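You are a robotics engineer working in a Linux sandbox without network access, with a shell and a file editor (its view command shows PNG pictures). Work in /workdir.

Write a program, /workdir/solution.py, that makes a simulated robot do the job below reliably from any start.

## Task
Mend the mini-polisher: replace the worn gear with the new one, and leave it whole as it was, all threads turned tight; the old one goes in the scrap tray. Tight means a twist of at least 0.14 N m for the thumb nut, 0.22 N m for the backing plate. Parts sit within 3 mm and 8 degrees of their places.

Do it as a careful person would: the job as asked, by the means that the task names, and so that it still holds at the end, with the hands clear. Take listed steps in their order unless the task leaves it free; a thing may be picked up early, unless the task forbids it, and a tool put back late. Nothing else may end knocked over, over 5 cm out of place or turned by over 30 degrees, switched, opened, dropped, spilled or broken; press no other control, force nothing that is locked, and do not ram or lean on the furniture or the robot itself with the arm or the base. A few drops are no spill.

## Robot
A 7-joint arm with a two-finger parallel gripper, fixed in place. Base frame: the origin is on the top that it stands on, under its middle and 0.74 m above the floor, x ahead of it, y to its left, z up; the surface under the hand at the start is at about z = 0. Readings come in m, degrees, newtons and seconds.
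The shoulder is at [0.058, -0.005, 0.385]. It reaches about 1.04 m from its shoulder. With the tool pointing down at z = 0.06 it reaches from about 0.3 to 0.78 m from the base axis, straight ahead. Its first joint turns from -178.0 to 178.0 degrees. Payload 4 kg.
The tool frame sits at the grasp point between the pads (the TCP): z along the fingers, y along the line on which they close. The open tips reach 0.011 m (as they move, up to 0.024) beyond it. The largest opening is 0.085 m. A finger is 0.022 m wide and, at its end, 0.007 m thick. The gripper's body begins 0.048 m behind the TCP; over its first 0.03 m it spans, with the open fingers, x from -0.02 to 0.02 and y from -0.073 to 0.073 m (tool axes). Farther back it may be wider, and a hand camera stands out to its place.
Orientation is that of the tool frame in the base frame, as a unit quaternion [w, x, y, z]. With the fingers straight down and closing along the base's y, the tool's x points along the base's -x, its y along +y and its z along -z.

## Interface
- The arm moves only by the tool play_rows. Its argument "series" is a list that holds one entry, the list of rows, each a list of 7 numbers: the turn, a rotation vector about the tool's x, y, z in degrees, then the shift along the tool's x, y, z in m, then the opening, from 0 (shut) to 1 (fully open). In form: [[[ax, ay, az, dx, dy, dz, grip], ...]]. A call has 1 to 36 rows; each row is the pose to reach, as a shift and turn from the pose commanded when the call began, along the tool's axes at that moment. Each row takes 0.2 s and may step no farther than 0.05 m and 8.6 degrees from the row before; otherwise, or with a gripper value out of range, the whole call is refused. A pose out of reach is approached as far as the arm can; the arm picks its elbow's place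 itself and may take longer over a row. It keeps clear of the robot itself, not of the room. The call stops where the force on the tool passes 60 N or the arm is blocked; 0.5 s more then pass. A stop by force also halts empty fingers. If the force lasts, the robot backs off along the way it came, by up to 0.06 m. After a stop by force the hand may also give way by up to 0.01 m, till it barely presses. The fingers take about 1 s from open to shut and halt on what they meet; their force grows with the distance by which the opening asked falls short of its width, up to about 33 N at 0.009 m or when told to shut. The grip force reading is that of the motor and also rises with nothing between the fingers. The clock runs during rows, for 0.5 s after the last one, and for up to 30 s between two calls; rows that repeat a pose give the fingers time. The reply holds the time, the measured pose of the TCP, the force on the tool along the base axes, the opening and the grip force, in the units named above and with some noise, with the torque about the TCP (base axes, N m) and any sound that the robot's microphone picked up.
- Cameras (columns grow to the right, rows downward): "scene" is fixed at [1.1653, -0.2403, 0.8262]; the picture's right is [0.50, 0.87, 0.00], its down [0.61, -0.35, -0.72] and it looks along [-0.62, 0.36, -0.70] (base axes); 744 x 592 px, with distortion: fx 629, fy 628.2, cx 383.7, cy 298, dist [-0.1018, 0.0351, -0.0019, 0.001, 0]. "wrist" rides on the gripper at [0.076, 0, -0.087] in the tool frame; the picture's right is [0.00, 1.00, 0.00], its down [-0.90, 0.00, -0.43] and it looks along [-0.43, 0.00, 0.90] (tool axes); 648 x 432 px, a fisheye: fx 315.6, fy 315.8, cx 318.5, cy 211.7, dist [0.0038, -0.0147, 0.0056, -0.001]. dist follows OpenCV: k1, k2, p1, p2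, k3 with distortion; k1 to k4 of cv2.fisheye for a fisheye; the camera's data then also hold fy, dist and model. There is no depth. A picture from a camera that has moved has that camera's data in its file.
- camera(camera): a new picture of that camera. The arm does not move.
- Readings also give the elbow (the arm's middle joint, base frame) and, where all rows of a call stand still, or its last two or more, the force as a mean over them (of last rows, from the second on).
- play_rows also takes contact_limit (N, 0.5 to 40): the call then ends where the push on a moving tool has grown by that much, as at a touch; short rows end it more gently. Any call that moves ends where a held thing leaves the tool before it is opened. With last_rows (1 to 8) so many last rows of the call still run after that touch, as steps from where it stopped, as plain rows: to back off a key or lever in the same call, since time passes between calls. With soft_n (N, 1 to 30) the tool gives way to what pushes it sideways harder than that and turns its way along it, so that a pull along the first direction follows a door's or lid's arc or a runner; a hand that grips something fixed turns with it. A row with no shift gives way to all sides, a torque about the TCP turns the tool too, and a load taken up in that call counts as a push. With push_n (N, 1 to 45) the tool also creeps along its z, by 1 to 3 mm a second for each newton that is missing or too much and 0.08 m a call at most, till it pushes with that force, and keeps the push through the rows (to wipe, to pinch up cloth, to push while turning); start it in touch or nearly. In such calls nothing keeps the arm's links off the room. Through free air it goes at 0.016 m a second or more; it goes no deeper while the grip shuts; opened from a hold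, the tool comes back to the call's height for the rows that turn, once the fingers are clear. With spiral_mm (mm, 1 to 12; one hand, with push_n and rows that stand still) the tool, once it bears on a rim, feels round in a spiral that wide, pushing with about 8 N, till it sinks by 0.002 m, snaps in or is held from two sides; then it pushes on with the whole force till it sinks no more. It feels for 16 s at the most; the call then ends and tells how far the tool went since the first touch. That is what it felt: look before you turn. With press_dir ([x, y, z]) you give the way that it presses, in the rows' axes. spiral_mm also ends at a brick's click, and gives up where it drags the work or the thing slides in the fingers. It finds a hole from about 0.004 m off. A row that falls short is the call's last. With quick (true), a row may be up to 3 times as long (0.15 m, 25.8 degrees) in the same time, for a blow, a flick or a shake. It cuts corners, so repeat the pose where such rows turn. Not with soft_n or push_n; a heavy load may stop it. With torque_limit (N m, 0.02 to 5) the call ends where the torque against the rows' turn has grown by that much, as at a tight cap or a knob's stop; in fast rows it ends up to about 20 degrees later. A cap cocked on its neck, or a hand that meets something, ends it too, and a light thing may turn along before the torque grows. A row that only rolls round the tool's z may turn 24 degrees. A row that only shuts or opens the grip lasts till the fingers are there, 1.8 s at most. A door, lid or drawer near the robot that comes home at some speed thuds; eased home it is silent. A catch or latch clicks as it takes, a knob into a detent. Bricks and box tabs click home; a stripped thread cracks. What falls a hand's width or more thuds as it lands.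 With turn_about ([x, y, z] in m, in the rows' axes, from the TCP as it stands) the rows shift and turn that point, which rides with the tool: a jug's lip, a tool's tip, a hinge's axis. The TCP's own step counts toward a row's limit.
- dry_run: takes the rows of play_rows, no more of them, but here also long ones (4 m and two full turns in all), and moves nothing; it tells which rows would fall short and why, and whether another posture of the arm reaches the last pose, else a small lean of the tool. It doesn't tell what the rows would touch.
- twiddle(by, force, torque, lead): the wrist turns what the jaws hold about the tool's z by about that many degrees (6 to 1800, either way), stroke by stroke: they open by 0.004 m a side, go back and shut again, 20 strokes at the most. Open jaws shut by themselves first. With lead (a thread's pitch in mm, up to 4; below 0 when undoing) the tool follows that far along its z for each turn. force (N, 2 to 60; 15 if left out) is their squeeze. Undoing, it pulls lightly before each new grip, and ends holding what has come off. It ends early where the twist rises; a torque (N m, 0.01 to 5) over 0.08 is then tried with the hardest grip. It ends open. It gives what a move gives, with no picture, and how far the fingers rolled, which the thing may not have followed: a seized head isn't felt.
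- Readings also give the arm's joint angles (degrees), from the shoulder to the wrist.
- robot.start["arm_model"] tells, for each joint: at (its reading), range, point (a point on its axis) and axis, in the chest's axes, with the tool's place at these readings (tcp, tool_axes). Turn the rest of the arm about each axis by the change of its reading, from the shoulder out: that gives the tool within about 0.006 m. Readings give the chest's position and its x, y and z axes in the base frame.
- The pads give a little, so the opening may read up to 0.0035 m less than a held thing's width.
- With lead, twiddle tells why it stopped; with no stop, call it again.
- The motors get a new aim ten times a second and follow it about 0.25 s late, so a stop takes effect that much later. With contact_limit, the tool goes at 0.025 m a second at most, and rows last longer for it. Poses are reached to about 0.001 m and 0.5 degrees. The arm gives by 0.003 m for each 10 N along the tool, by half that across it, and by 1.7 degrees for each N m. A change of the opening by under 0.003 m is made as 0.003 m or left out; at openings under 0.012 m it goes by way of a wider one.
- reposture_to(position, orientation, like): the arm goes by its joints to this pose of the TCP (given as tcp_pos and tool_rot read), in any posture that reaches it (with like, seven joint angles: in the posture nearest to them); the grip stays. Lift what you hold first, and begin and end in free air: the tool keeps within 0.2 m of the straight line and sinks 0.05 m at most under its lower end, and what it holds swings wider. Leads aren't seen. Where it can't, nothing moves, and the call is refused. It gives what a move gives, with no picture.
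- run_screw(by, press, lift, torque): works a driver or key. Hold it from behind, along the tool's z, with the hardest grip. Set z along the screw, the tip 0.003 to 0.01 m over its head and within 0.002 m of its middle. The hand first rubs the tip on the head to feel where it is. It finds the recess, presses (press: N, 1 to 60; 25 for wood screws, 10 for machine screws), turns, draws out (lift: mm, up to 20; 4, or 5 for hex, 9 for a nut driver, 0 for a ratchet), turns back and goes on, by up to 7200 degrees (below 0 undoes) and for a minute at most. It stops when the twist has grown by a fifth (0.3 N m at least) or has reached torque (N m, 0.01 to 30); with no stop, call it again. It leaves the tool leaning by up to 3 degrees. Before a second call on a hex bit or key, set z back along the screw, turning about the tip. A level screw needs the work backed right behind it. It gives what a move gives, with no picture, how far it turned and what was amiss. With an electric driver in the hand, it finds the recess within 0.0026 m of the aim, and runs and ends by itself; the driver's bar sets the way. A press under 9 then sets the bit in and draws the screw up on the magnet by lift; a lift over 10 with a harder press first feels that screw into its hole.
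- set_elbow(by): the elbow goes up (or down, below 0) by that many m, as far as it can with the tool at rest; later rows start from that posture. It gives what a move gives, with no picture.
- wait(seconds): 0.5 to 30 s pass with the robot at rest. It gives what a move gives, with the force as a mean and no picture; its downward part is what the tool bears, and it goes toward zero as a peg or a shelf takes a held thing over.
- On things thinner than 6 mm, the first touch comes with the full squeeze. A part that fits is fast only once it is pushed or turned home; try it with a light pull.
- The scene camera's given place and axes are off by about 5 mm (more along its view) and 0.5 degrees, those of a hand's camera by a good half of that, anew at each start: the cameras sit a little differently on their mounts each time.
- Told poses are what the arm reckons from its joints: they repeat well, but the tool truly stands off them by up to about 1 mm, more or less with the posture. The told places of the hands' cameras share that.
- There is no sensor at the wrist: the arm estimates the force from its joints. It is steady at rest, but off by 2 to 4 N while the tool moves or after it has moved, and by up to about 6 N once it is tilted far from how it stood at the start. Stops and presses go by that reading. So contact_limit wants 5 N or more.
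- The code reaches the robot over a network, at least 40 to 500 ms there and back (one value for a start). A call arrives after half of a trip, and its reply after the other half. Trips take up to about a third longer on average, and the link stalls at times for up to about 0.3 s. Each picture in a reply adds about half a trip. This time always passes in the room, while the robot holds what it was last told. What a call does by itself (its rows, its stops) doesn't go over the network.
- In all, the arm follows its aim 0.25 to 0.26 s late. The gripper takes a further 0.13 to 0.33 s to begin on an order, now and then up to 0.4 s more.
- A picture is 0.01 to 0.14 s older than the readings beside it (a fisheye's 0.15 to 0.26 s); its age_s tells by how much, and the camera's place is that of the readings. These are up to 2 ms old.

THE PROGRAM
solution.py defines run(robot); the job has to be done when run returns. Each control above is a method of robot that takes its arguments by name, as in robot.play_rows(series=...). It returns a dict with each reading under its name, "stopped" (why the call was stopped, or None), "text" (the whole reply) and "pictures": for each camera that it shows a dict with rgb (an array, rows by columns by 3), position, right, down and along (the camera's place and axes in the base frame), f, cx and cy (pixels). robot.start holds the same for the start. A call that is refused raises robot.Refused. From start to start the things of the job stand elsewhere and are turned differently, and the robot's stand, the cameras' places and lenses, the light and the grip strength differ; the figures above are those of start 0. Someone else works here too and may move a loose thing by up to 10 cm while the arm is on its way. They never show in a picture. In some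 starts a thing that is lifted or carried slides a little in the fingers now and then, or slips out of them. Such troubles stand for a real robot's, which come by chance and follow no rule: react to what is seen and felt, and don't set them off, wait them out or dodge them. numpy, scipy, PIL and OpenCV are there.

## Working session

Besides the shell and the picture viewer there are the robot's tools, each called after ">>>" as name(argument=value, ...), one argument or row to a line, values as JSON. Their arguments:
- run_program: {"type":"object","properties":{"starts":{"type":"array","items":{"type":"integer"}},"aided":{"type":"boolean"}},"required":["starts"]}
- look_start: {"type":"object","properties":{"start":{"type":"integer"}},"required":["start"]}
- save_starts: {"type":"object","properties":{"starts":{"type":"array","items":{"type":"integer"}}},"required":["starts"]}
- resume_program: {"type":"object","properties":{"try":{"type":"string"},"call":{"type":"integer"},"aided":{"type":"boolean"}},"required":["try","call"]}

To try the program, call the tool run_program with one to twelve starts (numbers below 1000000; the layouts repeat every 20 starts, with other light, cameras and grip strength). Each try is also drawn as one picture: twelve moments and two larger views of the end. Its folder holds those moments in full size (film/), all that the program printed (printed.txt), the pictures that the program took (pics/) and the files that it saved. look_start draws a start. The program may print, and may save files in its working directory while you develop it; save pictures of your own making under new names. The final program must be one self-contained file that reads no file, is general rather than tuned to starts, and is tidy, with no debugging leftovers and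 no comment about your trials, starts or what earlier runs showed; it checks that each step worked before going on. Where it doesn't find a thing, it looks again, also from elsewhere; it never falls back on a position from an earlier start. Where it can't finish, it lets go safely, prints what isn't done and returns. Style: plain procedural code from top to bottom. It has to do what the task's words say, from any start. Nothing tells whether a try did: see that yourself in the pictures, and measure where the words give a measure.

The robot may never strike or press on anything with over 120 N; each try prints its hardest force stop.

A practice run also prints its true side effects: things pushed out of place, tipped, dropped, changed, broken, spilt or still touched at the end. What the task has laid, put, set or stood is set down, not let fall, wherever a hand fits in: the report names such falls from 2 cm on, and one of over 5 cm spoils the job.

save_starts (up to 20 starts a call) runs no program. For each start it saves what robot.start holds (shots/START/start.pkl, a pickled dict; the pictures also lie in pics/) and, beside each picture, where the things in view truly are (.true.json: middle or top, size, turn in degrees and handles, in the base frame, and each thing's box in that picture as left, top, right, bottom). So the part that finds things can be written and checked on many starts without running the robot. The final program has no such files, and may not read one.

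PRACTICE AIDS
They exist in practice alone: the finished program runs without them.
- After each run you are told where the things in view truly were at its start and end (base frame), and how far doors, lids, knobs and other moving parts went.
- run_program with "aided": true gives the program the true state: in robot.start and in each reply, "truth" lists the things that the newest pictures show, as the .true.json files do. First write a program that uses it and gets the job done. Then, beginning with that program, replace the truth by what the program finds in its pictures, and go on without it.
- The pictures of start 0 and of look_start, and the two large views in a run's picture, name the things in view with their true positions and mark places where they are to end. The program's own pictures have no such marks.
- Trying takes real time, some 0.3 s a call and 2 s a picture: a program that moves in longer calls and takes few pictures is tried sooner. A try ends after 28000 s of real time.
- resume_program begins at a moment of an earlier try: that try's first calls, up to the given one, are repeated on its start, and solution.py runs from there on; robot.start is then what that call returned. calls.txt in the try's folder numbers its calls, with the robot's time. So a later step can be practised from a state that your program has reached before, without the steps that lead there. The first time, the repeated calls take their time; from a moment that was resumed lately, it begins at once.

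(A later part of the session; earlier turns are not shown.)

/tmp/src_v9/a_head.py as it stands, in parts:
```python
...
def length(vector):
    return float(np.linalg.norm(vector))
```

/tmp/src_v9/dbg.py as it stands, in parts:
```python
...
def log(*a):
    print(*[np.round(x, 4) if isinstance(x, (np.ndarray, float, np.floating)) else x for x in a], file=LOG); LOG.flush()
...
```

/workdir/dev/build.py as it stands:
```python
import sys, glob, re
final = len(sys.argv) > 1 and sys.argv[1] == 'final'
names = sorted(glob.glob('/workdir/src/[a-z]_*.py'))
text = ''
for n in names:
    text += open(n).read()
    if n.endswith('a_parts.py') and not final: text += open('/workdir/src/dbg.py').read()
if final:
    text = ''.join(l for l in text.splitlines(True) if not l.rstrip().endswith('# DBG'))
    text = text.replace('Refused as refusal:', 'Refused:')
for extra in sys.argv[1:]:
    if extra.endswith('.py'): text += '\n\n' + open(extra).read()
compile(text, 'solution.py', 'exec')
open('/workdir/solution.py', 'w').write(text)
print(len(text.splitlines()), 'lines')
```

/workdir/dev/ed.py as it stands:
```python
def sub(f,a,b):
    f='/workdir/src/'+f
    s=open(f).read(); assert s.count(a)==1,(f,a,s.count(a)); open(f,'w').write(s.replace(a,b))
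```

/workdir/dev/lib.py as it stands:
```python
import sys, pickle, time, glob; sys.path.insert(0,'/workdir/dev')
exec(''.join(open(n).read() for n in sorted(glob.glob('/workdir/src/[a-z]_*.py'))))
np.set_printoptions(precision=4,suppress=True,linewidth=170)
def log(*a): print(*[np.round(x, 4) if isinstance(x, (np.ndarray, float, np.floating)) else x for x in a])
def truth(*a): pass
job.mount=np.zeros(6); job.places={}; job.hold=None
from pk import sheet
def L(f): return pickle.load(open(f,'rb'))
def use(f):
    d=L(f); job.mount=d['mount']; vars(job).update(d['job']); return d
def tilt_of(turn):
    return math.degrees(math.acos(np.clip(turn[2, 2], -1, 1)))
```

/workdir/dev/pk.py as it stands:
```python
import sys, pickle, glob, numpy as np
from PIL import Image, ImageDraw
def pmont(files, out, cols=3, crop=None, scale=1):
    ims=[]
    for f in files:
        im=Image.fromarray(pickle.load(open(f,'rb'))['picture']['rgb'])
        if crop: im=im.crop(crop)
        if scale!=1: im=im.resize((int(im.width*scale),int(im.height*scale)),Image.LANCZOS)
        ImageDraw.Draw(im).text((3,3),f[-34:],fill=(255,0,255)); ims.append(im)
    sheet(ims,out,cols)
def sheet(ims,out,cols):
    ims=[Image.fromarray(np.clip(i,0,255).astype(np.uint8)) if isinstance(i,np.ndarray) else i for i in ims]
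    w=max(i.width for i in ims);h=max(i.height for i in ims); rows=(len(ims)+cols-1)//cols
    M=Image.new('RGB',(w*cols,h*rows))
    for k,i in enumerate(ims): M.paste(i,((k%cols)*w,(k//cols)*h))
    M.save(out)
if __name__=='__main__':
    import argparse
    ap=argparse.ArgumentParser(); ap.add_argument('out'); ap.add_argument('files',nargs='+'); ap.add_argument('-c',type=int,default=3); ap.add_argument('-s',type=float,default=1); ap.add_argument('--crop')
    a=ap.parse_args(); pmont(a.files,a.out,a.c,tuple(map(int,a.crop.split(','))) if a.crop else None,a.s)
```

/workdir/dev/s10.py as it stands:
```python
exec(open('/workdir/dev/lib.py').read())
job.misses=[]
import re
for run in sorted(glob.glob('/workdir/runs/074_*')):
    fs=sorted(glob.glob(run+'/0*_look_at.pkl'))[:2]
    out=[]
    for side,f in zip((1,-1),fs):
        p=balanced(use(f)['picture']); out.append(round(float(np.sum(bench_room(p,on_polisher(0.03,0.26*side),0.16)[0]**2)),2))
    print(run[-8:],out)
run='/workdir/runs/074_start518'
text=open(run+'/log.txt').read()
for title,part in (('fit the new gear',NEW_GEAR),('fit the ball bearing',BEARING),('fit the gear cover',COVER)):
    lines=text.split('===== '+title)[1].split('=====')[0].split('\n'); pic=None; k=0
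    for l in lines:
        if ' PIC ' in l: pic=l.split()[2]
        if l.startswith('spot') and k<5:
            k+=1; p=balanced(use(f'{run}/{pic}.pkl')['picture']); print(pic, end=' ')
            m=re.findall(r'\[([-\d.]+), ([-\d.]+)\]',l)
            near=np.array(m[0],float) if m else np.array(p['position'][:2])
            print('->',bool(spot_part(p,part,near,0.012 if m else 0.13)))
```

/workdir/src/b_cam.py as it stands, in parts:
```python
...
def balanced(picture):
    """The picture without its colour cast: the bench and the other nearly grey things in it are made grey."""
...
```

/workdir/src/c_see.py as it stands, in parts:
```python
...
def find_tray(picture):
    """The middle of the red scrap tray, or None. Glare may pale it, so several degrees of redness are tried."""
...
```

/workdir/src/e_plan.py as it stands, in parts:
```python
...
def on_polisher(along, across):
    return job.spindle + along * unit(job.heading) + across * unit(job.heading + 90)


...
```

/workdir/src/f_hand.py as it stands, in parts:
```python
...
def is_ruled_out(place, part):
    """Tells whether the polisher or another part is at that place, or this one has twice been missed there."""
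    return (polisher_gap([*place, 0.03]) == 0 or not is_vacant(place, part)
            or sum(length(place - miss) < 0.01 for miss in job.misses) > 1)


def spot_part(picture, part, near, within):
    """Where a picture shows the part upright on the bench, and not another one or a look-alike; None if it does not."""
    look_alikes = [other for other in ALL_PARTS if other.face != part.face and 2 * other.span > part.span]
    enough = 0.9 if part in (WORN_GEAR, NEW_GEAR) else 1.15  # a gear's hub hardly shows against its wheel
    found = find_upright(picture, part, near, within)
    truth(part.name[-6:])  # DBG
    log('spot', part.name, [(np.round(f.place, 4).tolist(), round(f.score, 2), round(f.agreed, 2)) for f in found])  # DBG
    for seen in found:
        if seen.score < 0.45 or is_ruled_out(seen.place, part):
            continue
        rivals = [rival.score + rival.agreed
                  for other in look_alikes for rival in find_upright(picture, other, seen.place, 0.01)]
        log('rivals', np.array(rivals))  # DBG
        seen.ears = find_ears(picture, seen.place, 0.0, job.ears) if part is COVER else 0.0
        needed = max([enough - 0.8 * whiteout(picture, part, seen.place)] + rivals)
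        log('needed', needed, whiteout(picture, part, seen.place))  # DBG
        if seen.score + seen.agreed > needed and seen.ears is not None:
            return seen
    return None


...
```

```bash
cd /workdir && cat > /tmp/e.py <<'E'
import sys; sys.path.insert(0,'/workdir/dev')
from ed import sub
sub('f_hand.py','''        if seen.score < 0.45 or is_ruled_out(seen.place, part):''','''        if seen.score < 0.45 and seen.agreed < 0.65 or is_ruled_out(seen.place, part):''')
E
python3 /tmp/e.py; sed -i 's/^job.misses=\[\]/job.misses=[]; job.ears=0/' dev/s10.py; python3 dev/s10.py | grep -v '^rivals' | cut -c1-150 | tail -15; grep -n 'fit the gear cover' -B3 runs/074_start518/log.txt | cut -c1-100; grep -n 'fit the grease seal' -B3 runs/074_start516/log.txt | cut -c1-100
```

```text
0495_look_at spot gear cover [([0.5361, -0.025], 0.64, 0.35)]
needed 0.7667 0.4792
-> True
0500_look_at spot gear cover [([0.5366, -0.0254], 0.52, 0.07)]
needed 0.5167 0.7917
-> True
0507_look_at spot gear cover [([0.5361, -0.0251], 0.51, 0.07)]
needed 0.4833 0.8333
-> True
0550_look_at spot gear cover [([0.6986, -0.027], 0.52, 0.17)]
needed 0.55 0.75
-> True
0555_look_at spot gear cover [([0.699, -0.0272], 0.53, 0.14)]
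needed 0.5667 0.7292
-> True
516-#490 move<shove<press_home t 1009.6 p [0.4894, 0.2396, 0.1184] a 0.2 F [0.44, 1.25, 25.87] Tz 0.
517-#491 move<press_home<install t 1010.8 p [0.4902, 0.2393, 0.1185] a 0.1 F [1.8, 1.1, -1.1] Tz 0.1
518-foot ball bearing 0.1403
519:===== fit the gear cover
632-#551 move<descend<feel_on_post t 1010.2 p [0.4405, 0.0449, 0.1331] a 126.8 F [-0.1, 0.4, 1.9] Tz
633-feel right thumb nut -0.2597
634-foot right thumb nut -0.2597
635:===== fit the grease seal
```

```bash
cd /workdir && python3 - <<'E'
import sys; sys.path.insert(0,'/workdir/dev')
from ed import sub
sub('f_hand.py','enough - 0.8 * whiteout','enough - 0.9 * whiteout')
E
python3 dev/build.py final && python3 dev/tidy.py; python3 dev/build.py; rm -rf /tmp/src_v10; cp -r src /tmp/src_v10
```

```text
1620 lines
long []
unused ['run']
spacing []
dbg []
1701 lines
```

>>> run_program(
  starts=[518,516,677,772,604,728,756,746,765,682],
)

```text
start 518: the program ran to its end; ended at 1935 s after 925 calls; force stops 0; side effects: none; picture: runs/075_start518/film.png
truly, at the start (base frame, m): new gear middle [0.385, 0.25, 0.011], turned 41.0 degrees; gear cover middle [0.49, 0.24, 0.087], turned 0.0 degrees; grease seal middle [0.49, 0.24, 0.103], turned 0.0 degrees; dust collar middle [0.49, 0.24, 0.113], turned 0.0 degrees; foam pad middle [0.49, 0.24, 0.154], turned 0.0 degrees; thumb nut middle [0.49, 0.194, 0.096], turned 0.0 degrees; thumb nut middle [0.49, 0.286, 0.096], turned 0.0 degrees; backing plate middle [0.49, 0.24, 0.13], turned 0.0 degrees; scrap tray top [0.855, 0.31, 0.004], turned 0.0 degrees; leaflet middle [0.376, 0.533, 0.133], turned 3.0 degrees
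truly, at the end (base frame, m): gear cover middle [0.49, 0.24, 0.087], turned 0.0 degrees; grease seal middle [0.49, 0.24, 0.103], turned 106.0 degrees; dust collar middle [0.49, 0.24, 0.113], turned 12.0 degrees; foam pad middle [0.49, 0.24, 0.153], turned -14.0 degrees; thumb nut middle [0.49, 0.194, 0.096], turned 145.0 degrees; thumb nut middle [0.49, 0.286, 0.096], turned -91.0 degrees; backing plate middle [0.49, 0.24, 0.13], turned 135.0 degrees; worn gear middle [0.838, 0.304, 0.015], turned 21.0 degrees; scrap tray top [0.855, 0.31, 0.004], turned 0.0 degrees; leaflet middle [0.376, 0.533, 0.133], turned 3.0 degrees
The new gear is in, the polisher is whole and tight, and the worn gear is in the scrap tray.

start 516: the program ran to its end; ended at 1237 s after 688 calls; force stops 0; side effects: none; picture: runs/075_start516/film.png
truly, at the start (base frame, m): new gear middle [0.197, 0.201, 0.011], turned -85.0 degrees; gear cover middle [0.44, 0.09, 0.087], turned 0.0 degrees; grease seal middle [0.44, 0.09, 0.103], turned 0.0 degrees; dust collar middle [0.44, 0.09, 0.113], turned 0.0 degrees; foam pad middle [0.44, 0.09, 0.154], turned 0.0 degrees; thumb nut middle [0.44, 0.044, 0.096], turned 0.0 degrees; thumb nut middle [0.44, 0.136, 0.096], turned 0.0 degrees; backing plate middle [0.44, 0.09, 0.13], turned 0.0 degrees; scrap tray top [0.805, 0.16, 0.004], turned 0.0 degrees; leaflet middle [0.46, 0.339, 0.133], turned 7.0 degrees
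truly, at the end (base frame, m): gear cover middle [0.44, 0.09, 0.087], turned 0.0 degrees; grease seal middle [0.44, 0.09, 0.103], turned 16.0 degrees; dust collar middle [0.441, 0.09, 0.113], turned 0.0 degrees; foam pad middle [0.44, 0.09, 0.153], turned 3.0 degrees; thumb nut middle [0.44, 0.044, 0.096], turned 139.0 degrees; thumb nut middle [0.44, 0.136, 0.096], turned -123.0 degrees; backing plate middle [0.44, 0.09, 0.13], turned 130.0 degrees; worn gear middle [0.789, 0.158, 0.015], turned 12.0 degrees; scrap tray top [0.805, 0.16, 0.004], turned 0.0 degrees; leaflet middle [0.46, 0.339, 0.133], turned 7.0 degrees
The new gear is in, the polisher is whole and tight, and the worn gear is in the scrap tray.

start 677: the program ran to its end; ended at 1210 s after 650 calls; force stops 0; side effects: none; picture: runs/075_start677/film.png
truly, at the start (base frame, m): new gear middle [0.267, -0.28, 0.011], turned -60.0 degrees; gear cover middle [0.41, -0.212, 0.087], turned -45.0 degrees; grease seal middle [0.41, -0.212, 0.103], turned -45.0 degrees; dust collar middle [0.41, -0.212, 0.113], turned -45.0 degrees; foam pad middle [0.41, -0.212, 0.154], turned -45.0 degrees; thumb nut middle [0.378, -0.245, 0.096], turned -45.0 degrees; thumb nut middle [0.443, -0.18, 0.096], turned -45.0 degrees; backing plate middle [0.41, -0.212, 0.13], turned -45.0 degrees; scrap tray top [0.718, -0.421, 0.004], turned -45.0 degrees; leaflet middle [0.636, 0.023, 0.133], turned -47.0 degrees
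truly, at the end (base frame, m): gear cover middle [0.41, -0.212, 0.087], turned -45.0 degrees; grease seal middle [0.41, -0.213, 0.103], turned -44.0 degrees; dust collar middle [0.41, -0.213, 0.113], turned -91.0 degrees; foam pad middle [0.41, -0.212, 0.153], turned -90.0 degrees; thumb nut middle [0.378, -0.245, 0.096], turned 105.0 degrees; thumb nut middle [0.443, -0.18, 0.096], turned 99.0 degrees; backing plate middle [0.41, -0.212, 0.13], turned 71.0 degrees; worn gear middle [0.704, -0.411, 0.015], turned -32.0 degrees; scrap tray top [0.718, -0.421, 0.004], turned -45.0 degrees; leaflet middle [0.636, 0.023, 0.133], turned -47.0 degrees
The new gear is in, the polisher is whole and tight, and the worn gear is in the scrap tray.

start 772: the program ran to its end; ended at 1228 s after 681 calls; force stops 0; side effects: none; picture: runs/075_start772/film.png
truly, at the start (base frame, m): new gear middle [0.166, 0.214, 0.011], turned -168.0 degrees; gear cover middle [0.39, 0.29, 0.087], turned 0.0 degrees; grease seal middle [0.39, 0.29, 0.103], turned 0.0 degrees; dust collar middle [0.39, 0.29, 0.113], turned 0.0 degrees; foam pad middle [0.39, 0.29, 0.154], turned 0.0 degrees; thumb nut middle [0.39, 0.244, 0.096], turned 0.0 degrees; thumb nut middle [0.39, 0.336, 0.096], turned 0.0 degrees; backing plate middle [0.39, 0.29, 0.13], turned 0.0 degrees; scrap tray top [0.755, 0.36, 0.004], turned 0.0 degrees; leaflet middle [0.395, 0.584, 0.133], turned 10.0 degrees
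truly, at the end (base frame, m): gear cover middle [0.39, 0.29, 0.087], turned 0.0 degrees; grease seal middle [0.39, 0.291, 0.103], turned 89.0 degrees; dust collar middle [0.389, 0.29, 0.113], turned 0.0 degrees; foam pad middle [0.389, 0.29, 0.153], turned 0.0 degrees; thumb nut middle [0.39, 0.244, 0.096], turned -50.0 degrees; thumb nut middle [0.39, 0.336, 0.096], turned -109.0 degrees; backing plate middle [0.39, 0.29, 0.13], turned 153.0 degrees; worn gear middle [0.739, 0.353, 0.015], turned 28.0 degrees; scrap tray top [0.755, 0.36, 0.004], turned 0.0 degrees; leaflet middle [0.395, 0.584, 0.133], turned 10.0 degrees
The new gear is in, the polisher is whole and tight, and the worn gear is in the scrap tray.

start 604: the program ran to its end; ended at 1329 s after 713 calls; force stops 0; side effects: none; picture: runs/075_start604/film.png
truly, at the start (base frame, m): new gear middle [0.389, -0.019, 0.011], turned -38.0 degrees; gear cover middle [0.49, 0.09, 0.087], turned 0.0 degrees; grease seal middle [0.49, 0.09, 0.103], turned 0.0 degrees; dust collar middle [0.49, 0.09, 0.113], turned 0.0 degrees; foam pad middle [0.49, 0.09, 0.154], turned 0.0 degrees; thumb nut middle [0.49, 0.044, 0.096], turned 0.0 degrees; thumb nut middle [0.49, 0.136, 0.096], turned 0.0 degrees; backing plate middle [0.49, 0.09, 0.13], turned 0.0 degrees; scrap tray top [0.855, 0.16, 0.004], turned 0.0 degrees; leaflet middle [0.493, 0.351, 0.133], turned 0.0 degrees
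truly, at the end (base frame, m): gear cover middle [0.49, 0.091, 0.087], turned 0.0 degrees; grease seal middle [0.49, 0.091, 0.103], turned 90.0 degrees; dust collar middle [0.49, 0.091, 0.113], turned 82.0 degrees; foam pad middle [0.49, 0.09, 0.153], turned -14.0 degrees; thumb nut middle [0.49, 0.044, 0.096], turned -136.0 degrees; thumb nut middle [0.49, 0.136, 0.096], turned -113.0 degrees; backing plate middle [0.49, 0.09, 0.13], turned 119.0 degrees; worn gear middle [0.839, 0.157, 0.015], turned 11.0 degrees; scrap tray top [0.855, 0.16, 0.004], turned 0.0 degrees; leaflet middle [0.493, 0.351, 0.133], turned 0.0 degrees
The new gear is in, the polisher is whole and tight, and the worn gear is in the scrap tray.

start 728: the program ran to its end; ended at 1570 s after 880 calls; force stops 0; side effects: none; picture: runs/075_start728/film.png
truly, at the start (base frame, m): new gear middle [0.313, 0.447, 0.011], turned 143.0 degrees; gear cover middle [0.34, 0.29, 0.087], turned 0.0 degrees; grease seal middle [0.34, 0.29, 0.103], turned 0.0 degrees; dust collar middle [0.34, 0.29, 0.113], turned 0.0 degrees; foam pad middle [0.34, 0.29, 0.154], turned 0.0 degrees; thumb nut middle [0.34, 0.244, 0.096], turned 0.0 degrees; thumb nut middle [0.34, 0.336, 0.096], turned 0.0 degrees; backing plate middle [0.34, 0.29, 0.13], turned 0.0 degrees; scrap tray top [0.705, 0.36, 0.004], turned 0.0 degrees; leaflet middle [0.353, 0.615, 0.133], turned 1.0 degrees
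truly, at the end (base frame, m): gear cover middle [0.34, 0.29, 0.087], turned 0.0 degrees; grease seal middle [0.34, 0.29, 0.103], turned 87.0 degrees; dust collar middle [0.34, 0.291, 0.113], turned 0.0 degrees; foam pad middle [0.339, 0.291, 0.153], turned -14.0 degrees; thumb nut middle [0.34, 0.244, 0.096], turned -173.0 degrees; thumb nut middle [0.34, 0.336, 0.096], turned -14.0 degrees; backing plate middle [0.34, 0.29, 0.13], turned 146.0 degrees; worn gear middle [0.695, 0.354, 0.015], turned 29.0 degrees; scrap tray top [0.705, 0.36, 0.004], turned 0.0 degrees; leaflet middle [0.353, 0.615, 0.133], turned 1.0 degrees
The new gear is in, the polisher is whole and tight, and the worn gear is in the scrap tray.

start 756: the program ran to its end; ended at 1266 s after 730 calls; force stops 0; side effects: none; picture: runs/075_start756/film.png
truly, at the start (base frame, m): new gear middle [0.197, 0.201, 0.011], turned -85.0 degrees; gear cover middle [0.44, 0.09, 0.087], turned 0.0 degrees; grease seal middle [0.44, 0.09, 0.103], turned 0.0 degrees; dust collar middle [0.44, 0.09, 0.113], turned 0.0 degrees; foam pad middle [0.44, 0.09, 0.154], turned 0.0 degrees; thumb nut middle [0.44, 0.044, 0.096], turned 0.0 degrees; thumb nut middle [0.44, 0.136, 0.096], turned 0.0 degrees; backing plate middle [0.44, 0.09, 0.13], turned 0.0 degrees; scrap tray top [0.805, 0.16, 0.004], turned 0.0 degrees; leaflet middle [0.46, 0.339, 0.133], turned 7.0 degrees
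truly, at the end (base frame, m): gear cover middle [0.44, 0.09, 0.087], turned 0.0 degrees; grease seal middle [0.441, 0.09, 0.103], turned 137.0 degrees; dust collar middle [0.44, 0.09, 0.113], turned 0.0 degrees; foam pad middle [0.44, 0.09, 0.153], turned -13.0 degrees; thumb nut middle [0.44, 0.044, 0.096], turned 135.0 degrees; thumb nut middle [0.44, 0.136, 0.096], turned 175.0 degrees; backing plate middle [0.44, 0.09, 0.13], turned 123.0 degrees; worn gear middle [0.793, 0.159, 0.015], turned 12.0 degrees; scrap tray top [0.805, 0.16, 0.004], turned 0.0 degrees; leaflet middle [0.46, 0.339, 0.133], turned 7.0 degrees
The new gear is in, the polisher is whole and tight, and the worn gear is in the scrap tray.

start 746: the program ran to its end; ended at 1206 s after 646 calls; force stops 0; side effects: none; picture: runs/075_start746/film.png
truly, at the start (base frame, m): new gear middle [0.138, -0.244, 0.011], turned -85.0 degrees; gear cover middle [0.14, -0.44, 0.087], turned -90.0 degrees; grease seal middle [0.14, -0.44, 0.103], turned -90.0 degrees; dust collar middle [0.14, -0.44, 0.113], turned -90.0 degrees; foam pad middle [0.14, -0.44, 0.154], turned -90.0 degrees; thumb nut middle [0.094, -0.44, 0.096], turned -90.0 degrees; thumb nut middle [0.186, -0.44, 0.096], turned -90.0 degrees; backing plate middle [0.14, -0.44, 0.13], turned -90.0 degrees; scrap tray top [0.21, -0.805, 0.004], turned -90.0 degrees; leaflet middle [0.387, -0.469, 0.133], turned -93.0 degrees
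truly, at the end (base frame, m): gear cover middle [0.14, -0.44, 0.087], turned -90.0 degrees; grease seal middle [0.14, -0.441, 0.103], turned -89.0 degrees; dust collar middle [0.14, -0.441, 0.113], turned -89.0 degrees; foam pad middle [0.14, -0.44, 0.153], turned -90.0 degrees; thumb nut middle [0.094, -0.44, 0.096], turned 157.0 degrees; thumb nut middle [0.186, -0.44, 0.096], turned 63.0 degrees; backing plate middle [0.14, -0.44, 0.13], turned 31.0 degrees; worn gear middle [0.208, -0.788, 0.015], turned -80.0 degrees; scrap tray top [0.21, -0.805, 0.004], turned -90.0 degrees; leaflet middle [0.387, -0.469, 0.133], turned -93.0 degrees
The new gear is in, the polisher is whole and tight, and the worn gear is in the scrap tray.

start 765: the program ran to its end; ended at 1426 s after 677 calls; force stops 0; side effects: none; picture: runs/075_start765/film.png
truly, at the start (base frame, m): new gear middle [0.076, -0.263, 0.011], turned -5.0 degrees; gear cover middle [0.19, -0.49, 0.087], turned -90.0 degrees; grease seal middle [0.19, -0.49, 0.103], turned -90.0 degrees; dust collar middle [0.19, -0.49, 0.113], turned -90.0 degrees; foam pad middle [0.19, -0.49, 0.154], turned -90.0 degrees; thumb nut middle [0.144, -0.49, 0.096], turned -90.0 degrees; thumb nut middle [0.236, -0.49, 0.096], turned -90.0 degrees; backing plate middle [0.19, -0.49, 0.13], turned -90.0 degrees; scrap tray top [0.26, -0.855, 0.004], turned -90.0 degrees
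truly, at the end (base frame, m): gear cover middle [0.19, -0.49, 0.087], turned -90.0 degrees; grease seal middle [0.19, -0.49, 0.103], turned 80.0 degrees; dust collar middle [0.19, -0.491, 0.113], turned -90.0 degrees; foam pad middle [0.19, -0.49, 0.153], turned -104.0 degrees; thumb nut middle [0.144, -0.49, 0.096], turned 113.0 degrees; thumb nut middle [0.236, -0.49, 0.096], turned -155.0 degrees; backing plate middle [0.19, -0.49, 0.13], turned 22.0 degrees; worn gear middle [0.255, -0.843, 0.015], turned -76.0 degrees; scrap tray top [0.26, -0.855, 0.004], turned -90.0 degrees; leaflet middle [0.454, -0.415, 0.133], turned -96.0 degrees
The new gear is in, the polisher is whole and tight, and the worn gear is in the scrap tray.

start 682: the program ran to its end; ended at 1348 s after 739 calls; force stops 0; side effects: none; picture: runs/075_start682/film.png
truly, at the start (base frame, m): new gear middle [0.361, 0.396, 0.011], turned -33.0 degrees; gear cover middle [0.39, 0.29, 0.087], turned 0.0 degrees; grease seal middle [0.39, 0.29, 0.103], turned 0.0 degrees; dust collar middle [0.39, 0.29, 0.113], turned 0.0 degrees; foam pad middle [0.39, 0.29, 0.154], turned 0.0 degrees; thumb nut middle [0.39, 0.244, 0.096], turned 0.0 degrees; thumb nut middle [0.39, 0.336, 0.096], turned 0.0 degrees; backing plate middle [0.39, 0.29, 0.13], turned 0.0 degrees; scrap tray top [0.755, 0.36, 0.004], turned 0.0 degrees
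truly, at the end (base frame, m): gear cover middle [0.39, 0.291, 0.087], turned 0.0 degrees; grease seal middle [0.39, 0.29, 0.103], turned -9.0 degrees; dust collar middle [0.39, 0.29, 0.113], turned 8.0 degrees; foam pad middle [0.388, 0.29, 0.153], turned 0.0 degrees; thumb nut middle [0.39, 0.244, 0.096], turned -92.0 degrees; thumb nut middle [0.39, 0.336, 0.096], turned -104.0 degrees; backing plate middle [0.39, 0.29, 0.13], turned 162.0 degrees; worn gear middle [0.74, 0.352, 0.015], turned 28.0 degrees; scrap tray top [0.755, 0.36, 0.004], turned 0.0 degrees; leaflet middle [0.374, 0.561, 0.133], turned 4.0 degrees
The new gear is in, the polisher is whole and tight, and the worn gear is in the scrap tray.
```

```bash
cd /workdir && cat > dev/ev2.py <<'E'
import sys,glob,re
for pat in sys.argv[1:]:
  for d in sorted(glob.glob(pat)):
    text=open(d+'/log.txt').read(); out=[]
    for sec in text.split('===== ')[1:]:
        lines=sec.split('\n'); title=lines[0]; ev=''
        for l in lines[1:]:
            for k,c in (('SLIPPED','S'),('spot ','s'),('again','a'),('plan ','p'),('in hand','h'),('park ','P'),('POSE','O'),('RIGHT pose','r'),('RIGHT released','R'),('lowered','l'),('feel','f'),('tray ','t')):
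                if l.startswith(k): ev+=c
        if title.startswith('find'): continue
        if ev not in ('P','spshhlf','spslf','t','tt','sapshhlf','sapslf'): out.append(title.replace('take off the','off').replace('fit the','fit')+':'+ev)
    print(d[-8:],'; '.join(out))
E
python3 dev/ev2.py 'runs/075_*' 'runs/074_start[67]0[16]' runs/074_start679
```

```text
start516 fit new gear:spssapshhlf
start518 off ball bearing:SfP; fit new gear:spsspsOrrRspshhlf; fit ball bearing:ssasOrssaspshhlf; fit right thumb nut:spsspsOrrRspshhlf; fit grease seal:spshSsapsPspshhlf
start604 fit gear cover:spshhPspshhPspshhlf
start677 
start682 fit ball bearing:spshSspssapshhlf; fit right thumb nut:spshhPspshhlf
start728 off left thumb nut:PSfsaps; fit gear cover:spshhllf; fit right thumb nut:spshSssasOrrRssasOrrRssasOrrRspshhlf
start746 
start756 fit left thumb nut:spsssasOrrRspshhlf
start765 off grease seal:SfP
start772 fit ball bearing:spshSsapshhlf
start606 
start701 
start679 fit gear cover:spssapshhlf
```

```bash
cd /workdir && f(){ awk -v t="===== $2" '$0==t{p=1;next} /^=====/{p=0} p' runs/075_start$1/log.txt | grep '^spot\|^in hand\|^ears\|^POSE\|^plan\|^SLIP\|^needed\|grip_upright wrist\|see_in_hand wrist' | cut -c1-125 | head -$3; }; echo 604; f 604 'fit the gear cover' 40 | grep -v '^needed\|^spot'; echo 682; f 682 'fit the right thumb nut' 12 | grep -v '^needed'; echo 518; f 518 'fit the new gear' 7;  f 518 'fit the right thumb nut' 7; f 518 'fit the ball bearing' 9; echo 756;  f 756 'fit the left thumb nut' 9
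```

```text
604
plan gear cover -150.0734 0 1.9103
#362 PIC 0362_grip_upright wrist
#367 PIC 0367_see_in_hand wrist
in hand gear cover hold [ 0.1649  0.     34.7   ] [([-0.49, 0.31], 0.87, 0.83)]
ears -150.206 -149.731
#372 PIC 0372_see_in_hand wrist
in hand gear cover hold [ 0.1649  0.     34.7   ] [([0.28, 0.17], 0.73, 0.81)]
ears -93.1195 -90.0
plan gear cover -3.74 0 1.6282
#393 PIC 0393_grip_upright wrist
#398 PIC 0398_see_in_hand wrist
in hand gear cover hold [-0.4492 -0.     34.1   ] [([0.51, 0.21], 0.76, 0.71)]
ears -3.8972 -3.5512
#404 PIC 0404_see_in_hand wrist
in hand gear cover hold [-0.4492 -0.     34.1   ] [([1.04, 0.22], 0.71, 0.79)]
ears -94.689 -89.8379
plan gear cover -154.5493 0 1.9744
#426 PIC 0426_grip_upright wrist
#431 PIC 0431_see_in_hand wrist
in hand gear cover hold [ 0.1321 -0.     34.5   ] [([-0.78, 0.25], 0.86, 0.75)]
ears -154.7044 -154.93
#437 PIC 0437_see_in_hand wrist
in hand gear cover hold [ 0.1321 -0.     34.5   ] [([-0.24, -0.21], 0.73, 0.77)]
ears -90.0428 -90.1619
682
spot right thumb nut [([0.5221, 0.0598], 0.97, 0.92)]
plan right thumb nut 127.3787 0 1.3718
#490 PIC 0490_grip_upright wrist
spot right thumb nut [([0.5224, 0.0595], 0.9, 0.91)]
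#495 PIC 0495_see_in_hand wrist
in hand right thumb nut hold [1.7e-02 0.0e+00 3.9e+01] [([0.02, 0.57], 0.94, 0.99)]
#500 PIC 0500_see_in_hand wrist
in hand right thumb nut hold [1.7e-02 0.0e+00 3.9e+01] [([1.6, 0.19], 0.95, 1.0)]
spot right thumb nut [([0.6659, 0.1266], 0.96, 0.9)]
518
spot new gear [([0.3852, 0.249], 0.74, 0.79)]
needed 0.9 0.0
plan new gear 179.9715 0 4.1308
#305 PIC 0305_grip_upright wrist
spot new gear [([0.3849, 0.2493], 0.34, 0.68)]
needed 1.2414 0.4167
spot new gear [([0.3851, 0.2489], 0.79, 0.84)]
spot right thumb nut [([0.6542, 0.0751], 0.93, 0.76)]
needed 1.15 0.0
plan right thumb nut 127.1999 0 1.0256
#612 PIC 0612_grip_upright wrist
spot right thumb nut []
spot right thumb nut [([0.654, 0.0751], 0.94, 0.68)]
needed 1.15 0.0
spot ball bearing [([0.5922, 0.0719], 0.63, 0.28), ([0.6272, 0.0162], 0.54, 0.43)]
needed 1.15 0.0
spot ball bearing [([0.5931, 0.0721], 0.7, 0.34)]
spot ball bearing [([0.6268, 0.0163], 0.46, 0.35)]
needed 1.15 0.0
POSE ball bearing [0.6275 0.0162 0.0053] tilt 0 dir -168 lift 0.0 score 0.6201
spot ball bearing [([0.5914, 0.0721], 0.63, 0.31), ([0.7025, 0.0583], 0.53, 0.48)]
needed 1.15 0.0
spot ball bearing [([0.5932, 0.0718], 0.67, 0.37)]
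756
spot left thumb nut [([0.4075, -0.1697], 0.97, 0.82), ([0.4829, -0.1555], 0.96, 0.93)]
needed 1.15 0.0
plan left thumb nut 123.9702 0 1.0603
#389 PIC 0389_grip_upright wrist
spot left thumb nut [([0.4075, -0.1702], 0.79, 0.99)]
needed 1.15 0.0
spot left thumb nut [([0.4829, -0.1557], 0.96, 0.9), ([0.3641, -0.1128], 0.36, 0.36)]
spot left thumb nut [([0.4837, -0.1562], 0.92, 0.82), ([0.3621, -0.1131], 0.43, 0.43)]
spot left thumb nut [([0.3635, -0.1064], 0.36, 0.39)]
```

```bash
cd /workdir && python3 dev/pk.py /tmp/s1.png runs/075_start518/0305_*.pkl runs/075_start518/0612_*.pkl runs/075_start604/0404_*.pkl runs/075_start604/0437_*.pkl -c 4 --crop 170,60,470,360 -s 1.2; awk '/===== fit the left thumb/{p=1} p' runs/075_start756/log.txt | sed -n 14,24p | cut -c1-150
```

```text
spot left thumb nut [([0.4075, -0.1702], 0.79, 0.99)]
rivals [0.8252]
needed 1.15 0.0
#390 move<grip_upright<pick_up t 656.9 p [0.4082, -0.1701, 0.056] a 124.1 F [-0.5, 0.1, -1.7] Tz 0.07 w 0.0364 gf 0.0 J [-69, -77, 77] 
#391 move<descend<grip_upright t 658.4 p [0.408, -0.1702, 0.0387] a 124.1 F [-1.2, 0.1, -0.5] Tz 0.12 w 0.0364 gf 0.0 J [-69, -75, 77] 
#392 jaws<grip<grip_upright t 659.8 p [0.4079, -0.1702, 0.0387] a 124.1 F [-1.11, 0.25, -0.36] Tz 0.12 w 0.0 gf 27.6 J [-69, -75, 77] 
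#393 jaws<grip_upright<pick_up t 661.3 p [0.4079, -0.1702, 0.0387] a 124.1 F [-1.11, 0.26, -0.35] Tz 0.12 w 0.036 gf 0.1 J [-69, -75, 77] 
#394 move<travel<look_at t 663.0 p [0.4076, -0.1697, 0.2004] a 124.2 F [0.4, 0.1, -4.0] Tz -0.07 w 0.036 gf 0.1 J [-72, -92, 84] 
#395 roll<travel<look_at t 665.3 p [0.4076, -0.1707, 0.2007] a -0.0 F [-1.0, 0.6, -1.3] Tz 0.0 w 0.036 gf 0.0 J [-31, -6, 22] 
#396 move<travel<look_at t 666.0 p [0.3776, -0.1699, 0.2] a 0.2 F [1.3, 0.3, -0.5] Tz -0.15 w 0.036 gf 0.0 J [-33, -6, 24] 
#398 PIC 0398_look_at wrist
```

View /tmp/s1.png

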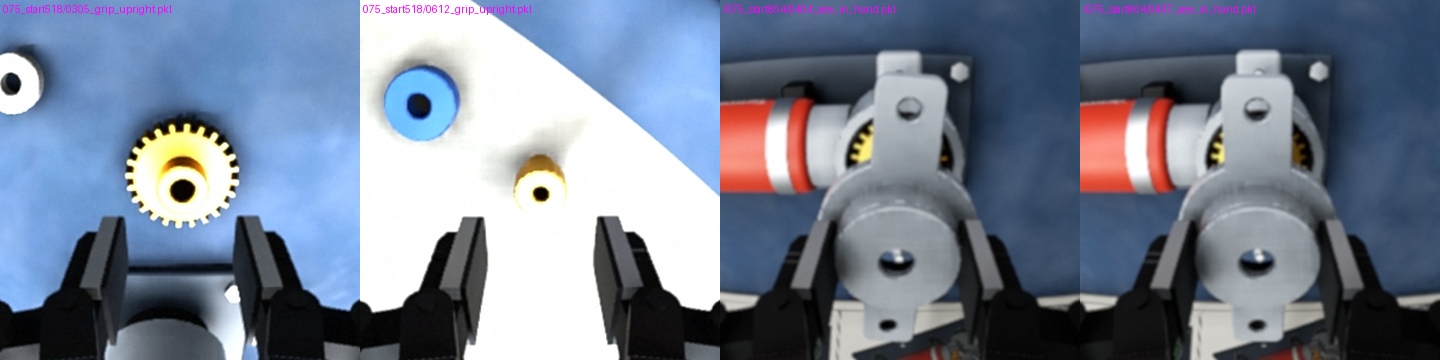

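```bash
cd /workdir && cat > dev/s11.py <<'E'
exec(open('/workdir/dev/lib.py').read())
cv2.setNumThreads(1)
import collections
C=collections.Counter(); errs=[]
for run in sorted(glob.glob('/workdir/runs/07[45]_*'))[int(sys.argv[1])::2]:
    for f in sorted(glob.glob(run+'/0*.pkl')):
        d=use(f)
        if 'spindle' not in d['job']: continue
        p=balanced(d['picture']); t=find_tray(p); kind=f.split('/')[-1][5:-4]
        e=None if t is None else length(t-on_polisher(0.365,0.07))
        r='none' if e is None else 'ok' if e<0.04 else 'BAD'
        C[kind,r]+=1
        if r=='BAD': print(f[14:],round(e,3))
        if kind=='scrap' and e is not None: errs.append(round(e*1000))
print(sorted(C.items())); print(errs)
E
for k in 0 1; do OMP_NUM_THREADS=1 python3 dev/s11.py $k > /tmp/s11_$k.log 2>&1 & done; wait; cat /tmp/s11_?.log | cut -c1-600
```

```text
[(('grip_upright', 'none'), 77), (('lies_in_tray', 'ok'), 8), (('locate_tray', 'none'), 2), (('locate_tray', 'ok'), 7), (('look_at', 'none'), 192), (('look_at', 'ok'), 55), (('run', 'none'), 1), (('run', 'ok'), 7), (('scrap', 'ok'), 11), (('see_in_hand', 'none'), 130), (('see_in_hand', 'ok'), 3), (('sits_centred', 'none'), 7), (('survey', 'none'), 17), (('survey', 'ok'), 19)]
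[3, 2, 3, 6, 6, 5, 1, 6, 5, 2, 2]
[(('grip_upright', 'none'), 77), (('grip_upright', 'ok'), 1), (('lies_in_tray', 'ok'), 8), (('locate_polisher', 'none'), 2), (('locate_tray', 'ok'), 9), (('look_at', 'none'), 329), (('look_at', 'ok'), 58), (('run', 'ok'), 8), (('scrap', 'ok'), 14), (('see_in_hand', 'none'), 114), (('see_in_hand', 'ok'), 5), (('sits_centred', 'none'), 7), (('survey', 'none'), 19), (('survey', 'ok'), 25)]
[1, 5, 2, 2, 1, 1, 4, 5, 8, 1, 2, 3, 4, 7]
```

```bash
cd /workdir && cat src/h_run.py && wc -l src/*.py
```

```text
# ---------------------------------------------------------------- the job

def locate_polisher():
    """Find the polisher roughly, looking from other places too if need be."""
    pictures = [balanced(picture) for picture in arm.robot.start['pictures'].values()]
    for direction in (0, 50, -50, 100, -100, None):
        for picture in pictures:
            rough = spot_polisher(picture)
            if rough:
                travel(rough[0], rough[1], height=0.33)
                from_above = look()
                close = spot_polisher(from_above)
                pads = find_upright(from_above, PAD, rough[0], 0.05, PAD.seat)
                if close or pads:
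                    return close or (pads[0].place, rough[1])
        if direction is not None:
            for step in np.linspace(outward(arm.place), direction, 4)[1:]:
                move([*(BASE_AXIS + 0.45 * unit(step)), 0.42], step)
            pictures = [look(), look('scene')]
    raise Trouble('the polisher is nowhere to be seen')


def locate_tray():
    """Find the scrap tray; the arm, which may hide it from the scene camera, moves about and looks for it too."""
    for along, across in ((0.35, 0), (0.2, 0.2), (-0.15, 0.1), (0.2, -0.1), (-0.15, -0.1)):
        tray = find_tray(look('scene'))
        if tray is None:
            tray = find_tray(look_at(on_polisher(along, across * job.side), job.heading + 90 * job.side, 0.35))
        if tray is not None:
            return tray
    raise Trouble('the scrap tray is nowhere to be seen')


def survey():
    """Measure the polisher and the camera's mount, and find the free side of the bench, the new gear and the tray."""
    for attempt in range(3):
        job.spindle, job.heading = locate_polisher()
        pictures = []
        for turn in (0, 90, 180, -90):
            heading = outward(job.spindle) + np.clip(wrap(job.heading + turn - outward(job.spindle)), -155, 155)
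            travel(job.spindle, heading, height=0.205 + 0.02 * attempt)
            pictures.append(look())
        wide = [look_at(on_polisher(0.05, 0.17 * side), height=0.31) for side in (1, -1)]
        fitted = fit_polisher(pictures + wide, job.spindle, job.heading)
        if fitted:
            break
    else:
        raise Trouble('the thumb nuts cannot be made out')
    job.spindle, job.heading = fitted
    room = {side: np.sum(bench_room(picture, on_polisher(0.03, 0.26 * side), 0.16)[0] ** 2)
            for side, picture in zip((1, -1), wide)}
    job.side = max(room, key=room.get)
    job.ears = job.heading + 90 * job.side
    log('side', job.side, room)  # DBG
    gears = [seen for picture in wide + pictures for seen in [spot_part(picture, NEW_GEAR, job.spindle, 0.36)] if seen]
    if gears:
        job.places[NEW_GEAR.name] = max(gears, key=lambda seen: seen.score).place
    search(NEW_GEAR)
    job.tray = locate_tray()
    truth('tray'); log('tray', job.tray)  # DBG
    survey_parking()


def withdraw():
    """Set down whatever is still in the hand, and raise the open hand clear."""
    if job.hold:
        with suppress(Trouble, Slipped, arm.robot.Refused):
            park()
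    if job.hold:
        with suppress(Slipped):
            travel(room_for(job.hold.part, 0.03)[1], arm.heading)
            descend(0.02, step=4 * MM)
            let_go()
    if arm.opening < 0.01:
        jaws(arm.reply['grip_width'] + 10 * MM)
    move([*arm.place[:2], max(arm.place[2], 0.28)])


def run(robot):
    job.mount, job.hold, job.stack_top = np.zeros(6), None, PAD.seat + PAD.height
    job.places, job.misses = {}, []
    steps = [('find the polisher, the new gear and the scrap tray', survey, ())]
    steps += [(f'take off the {part.name}', remove, (part,)) for part in TAKING_APART]
    steps += [(f'fit the {part.name}', install, (part,)) for part in PUTTING_TOGETHER]
    wake(robot)
    for index, (_, step, arguments) in enumerate(steps):
        try:
            log('=====', steps[index][0]); DBG.part = arguments[0].name if arguments else None; dump(index)  # DBG
            step(*arguments)
        except (Trouble, robot.Refused) as trouble:
            print(f'Stopped: {trouble}. Not done:', '; '.join(words for words, _, _ in steps[index:]))
            break
    else:
        print('The new gear is in, the polisher is whole and tight, and the worn gear is in the scrap tray.')
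    withdraw()
    look('scene'); truth('')  # DBG
   48 src/a_head.py
   62 src/a_parts.py
  126 src/b_cam.py
  158 src/c_see.py
  125 src/c_slie.py
  200 src/d_arm.py
   36 src/dbg.py
  126 src/e_plan.py
  277 src/f_hand.py
  148 src/f_right.py
  299 src/g_work.py
   96 src/h_run.py
 1701 total
```

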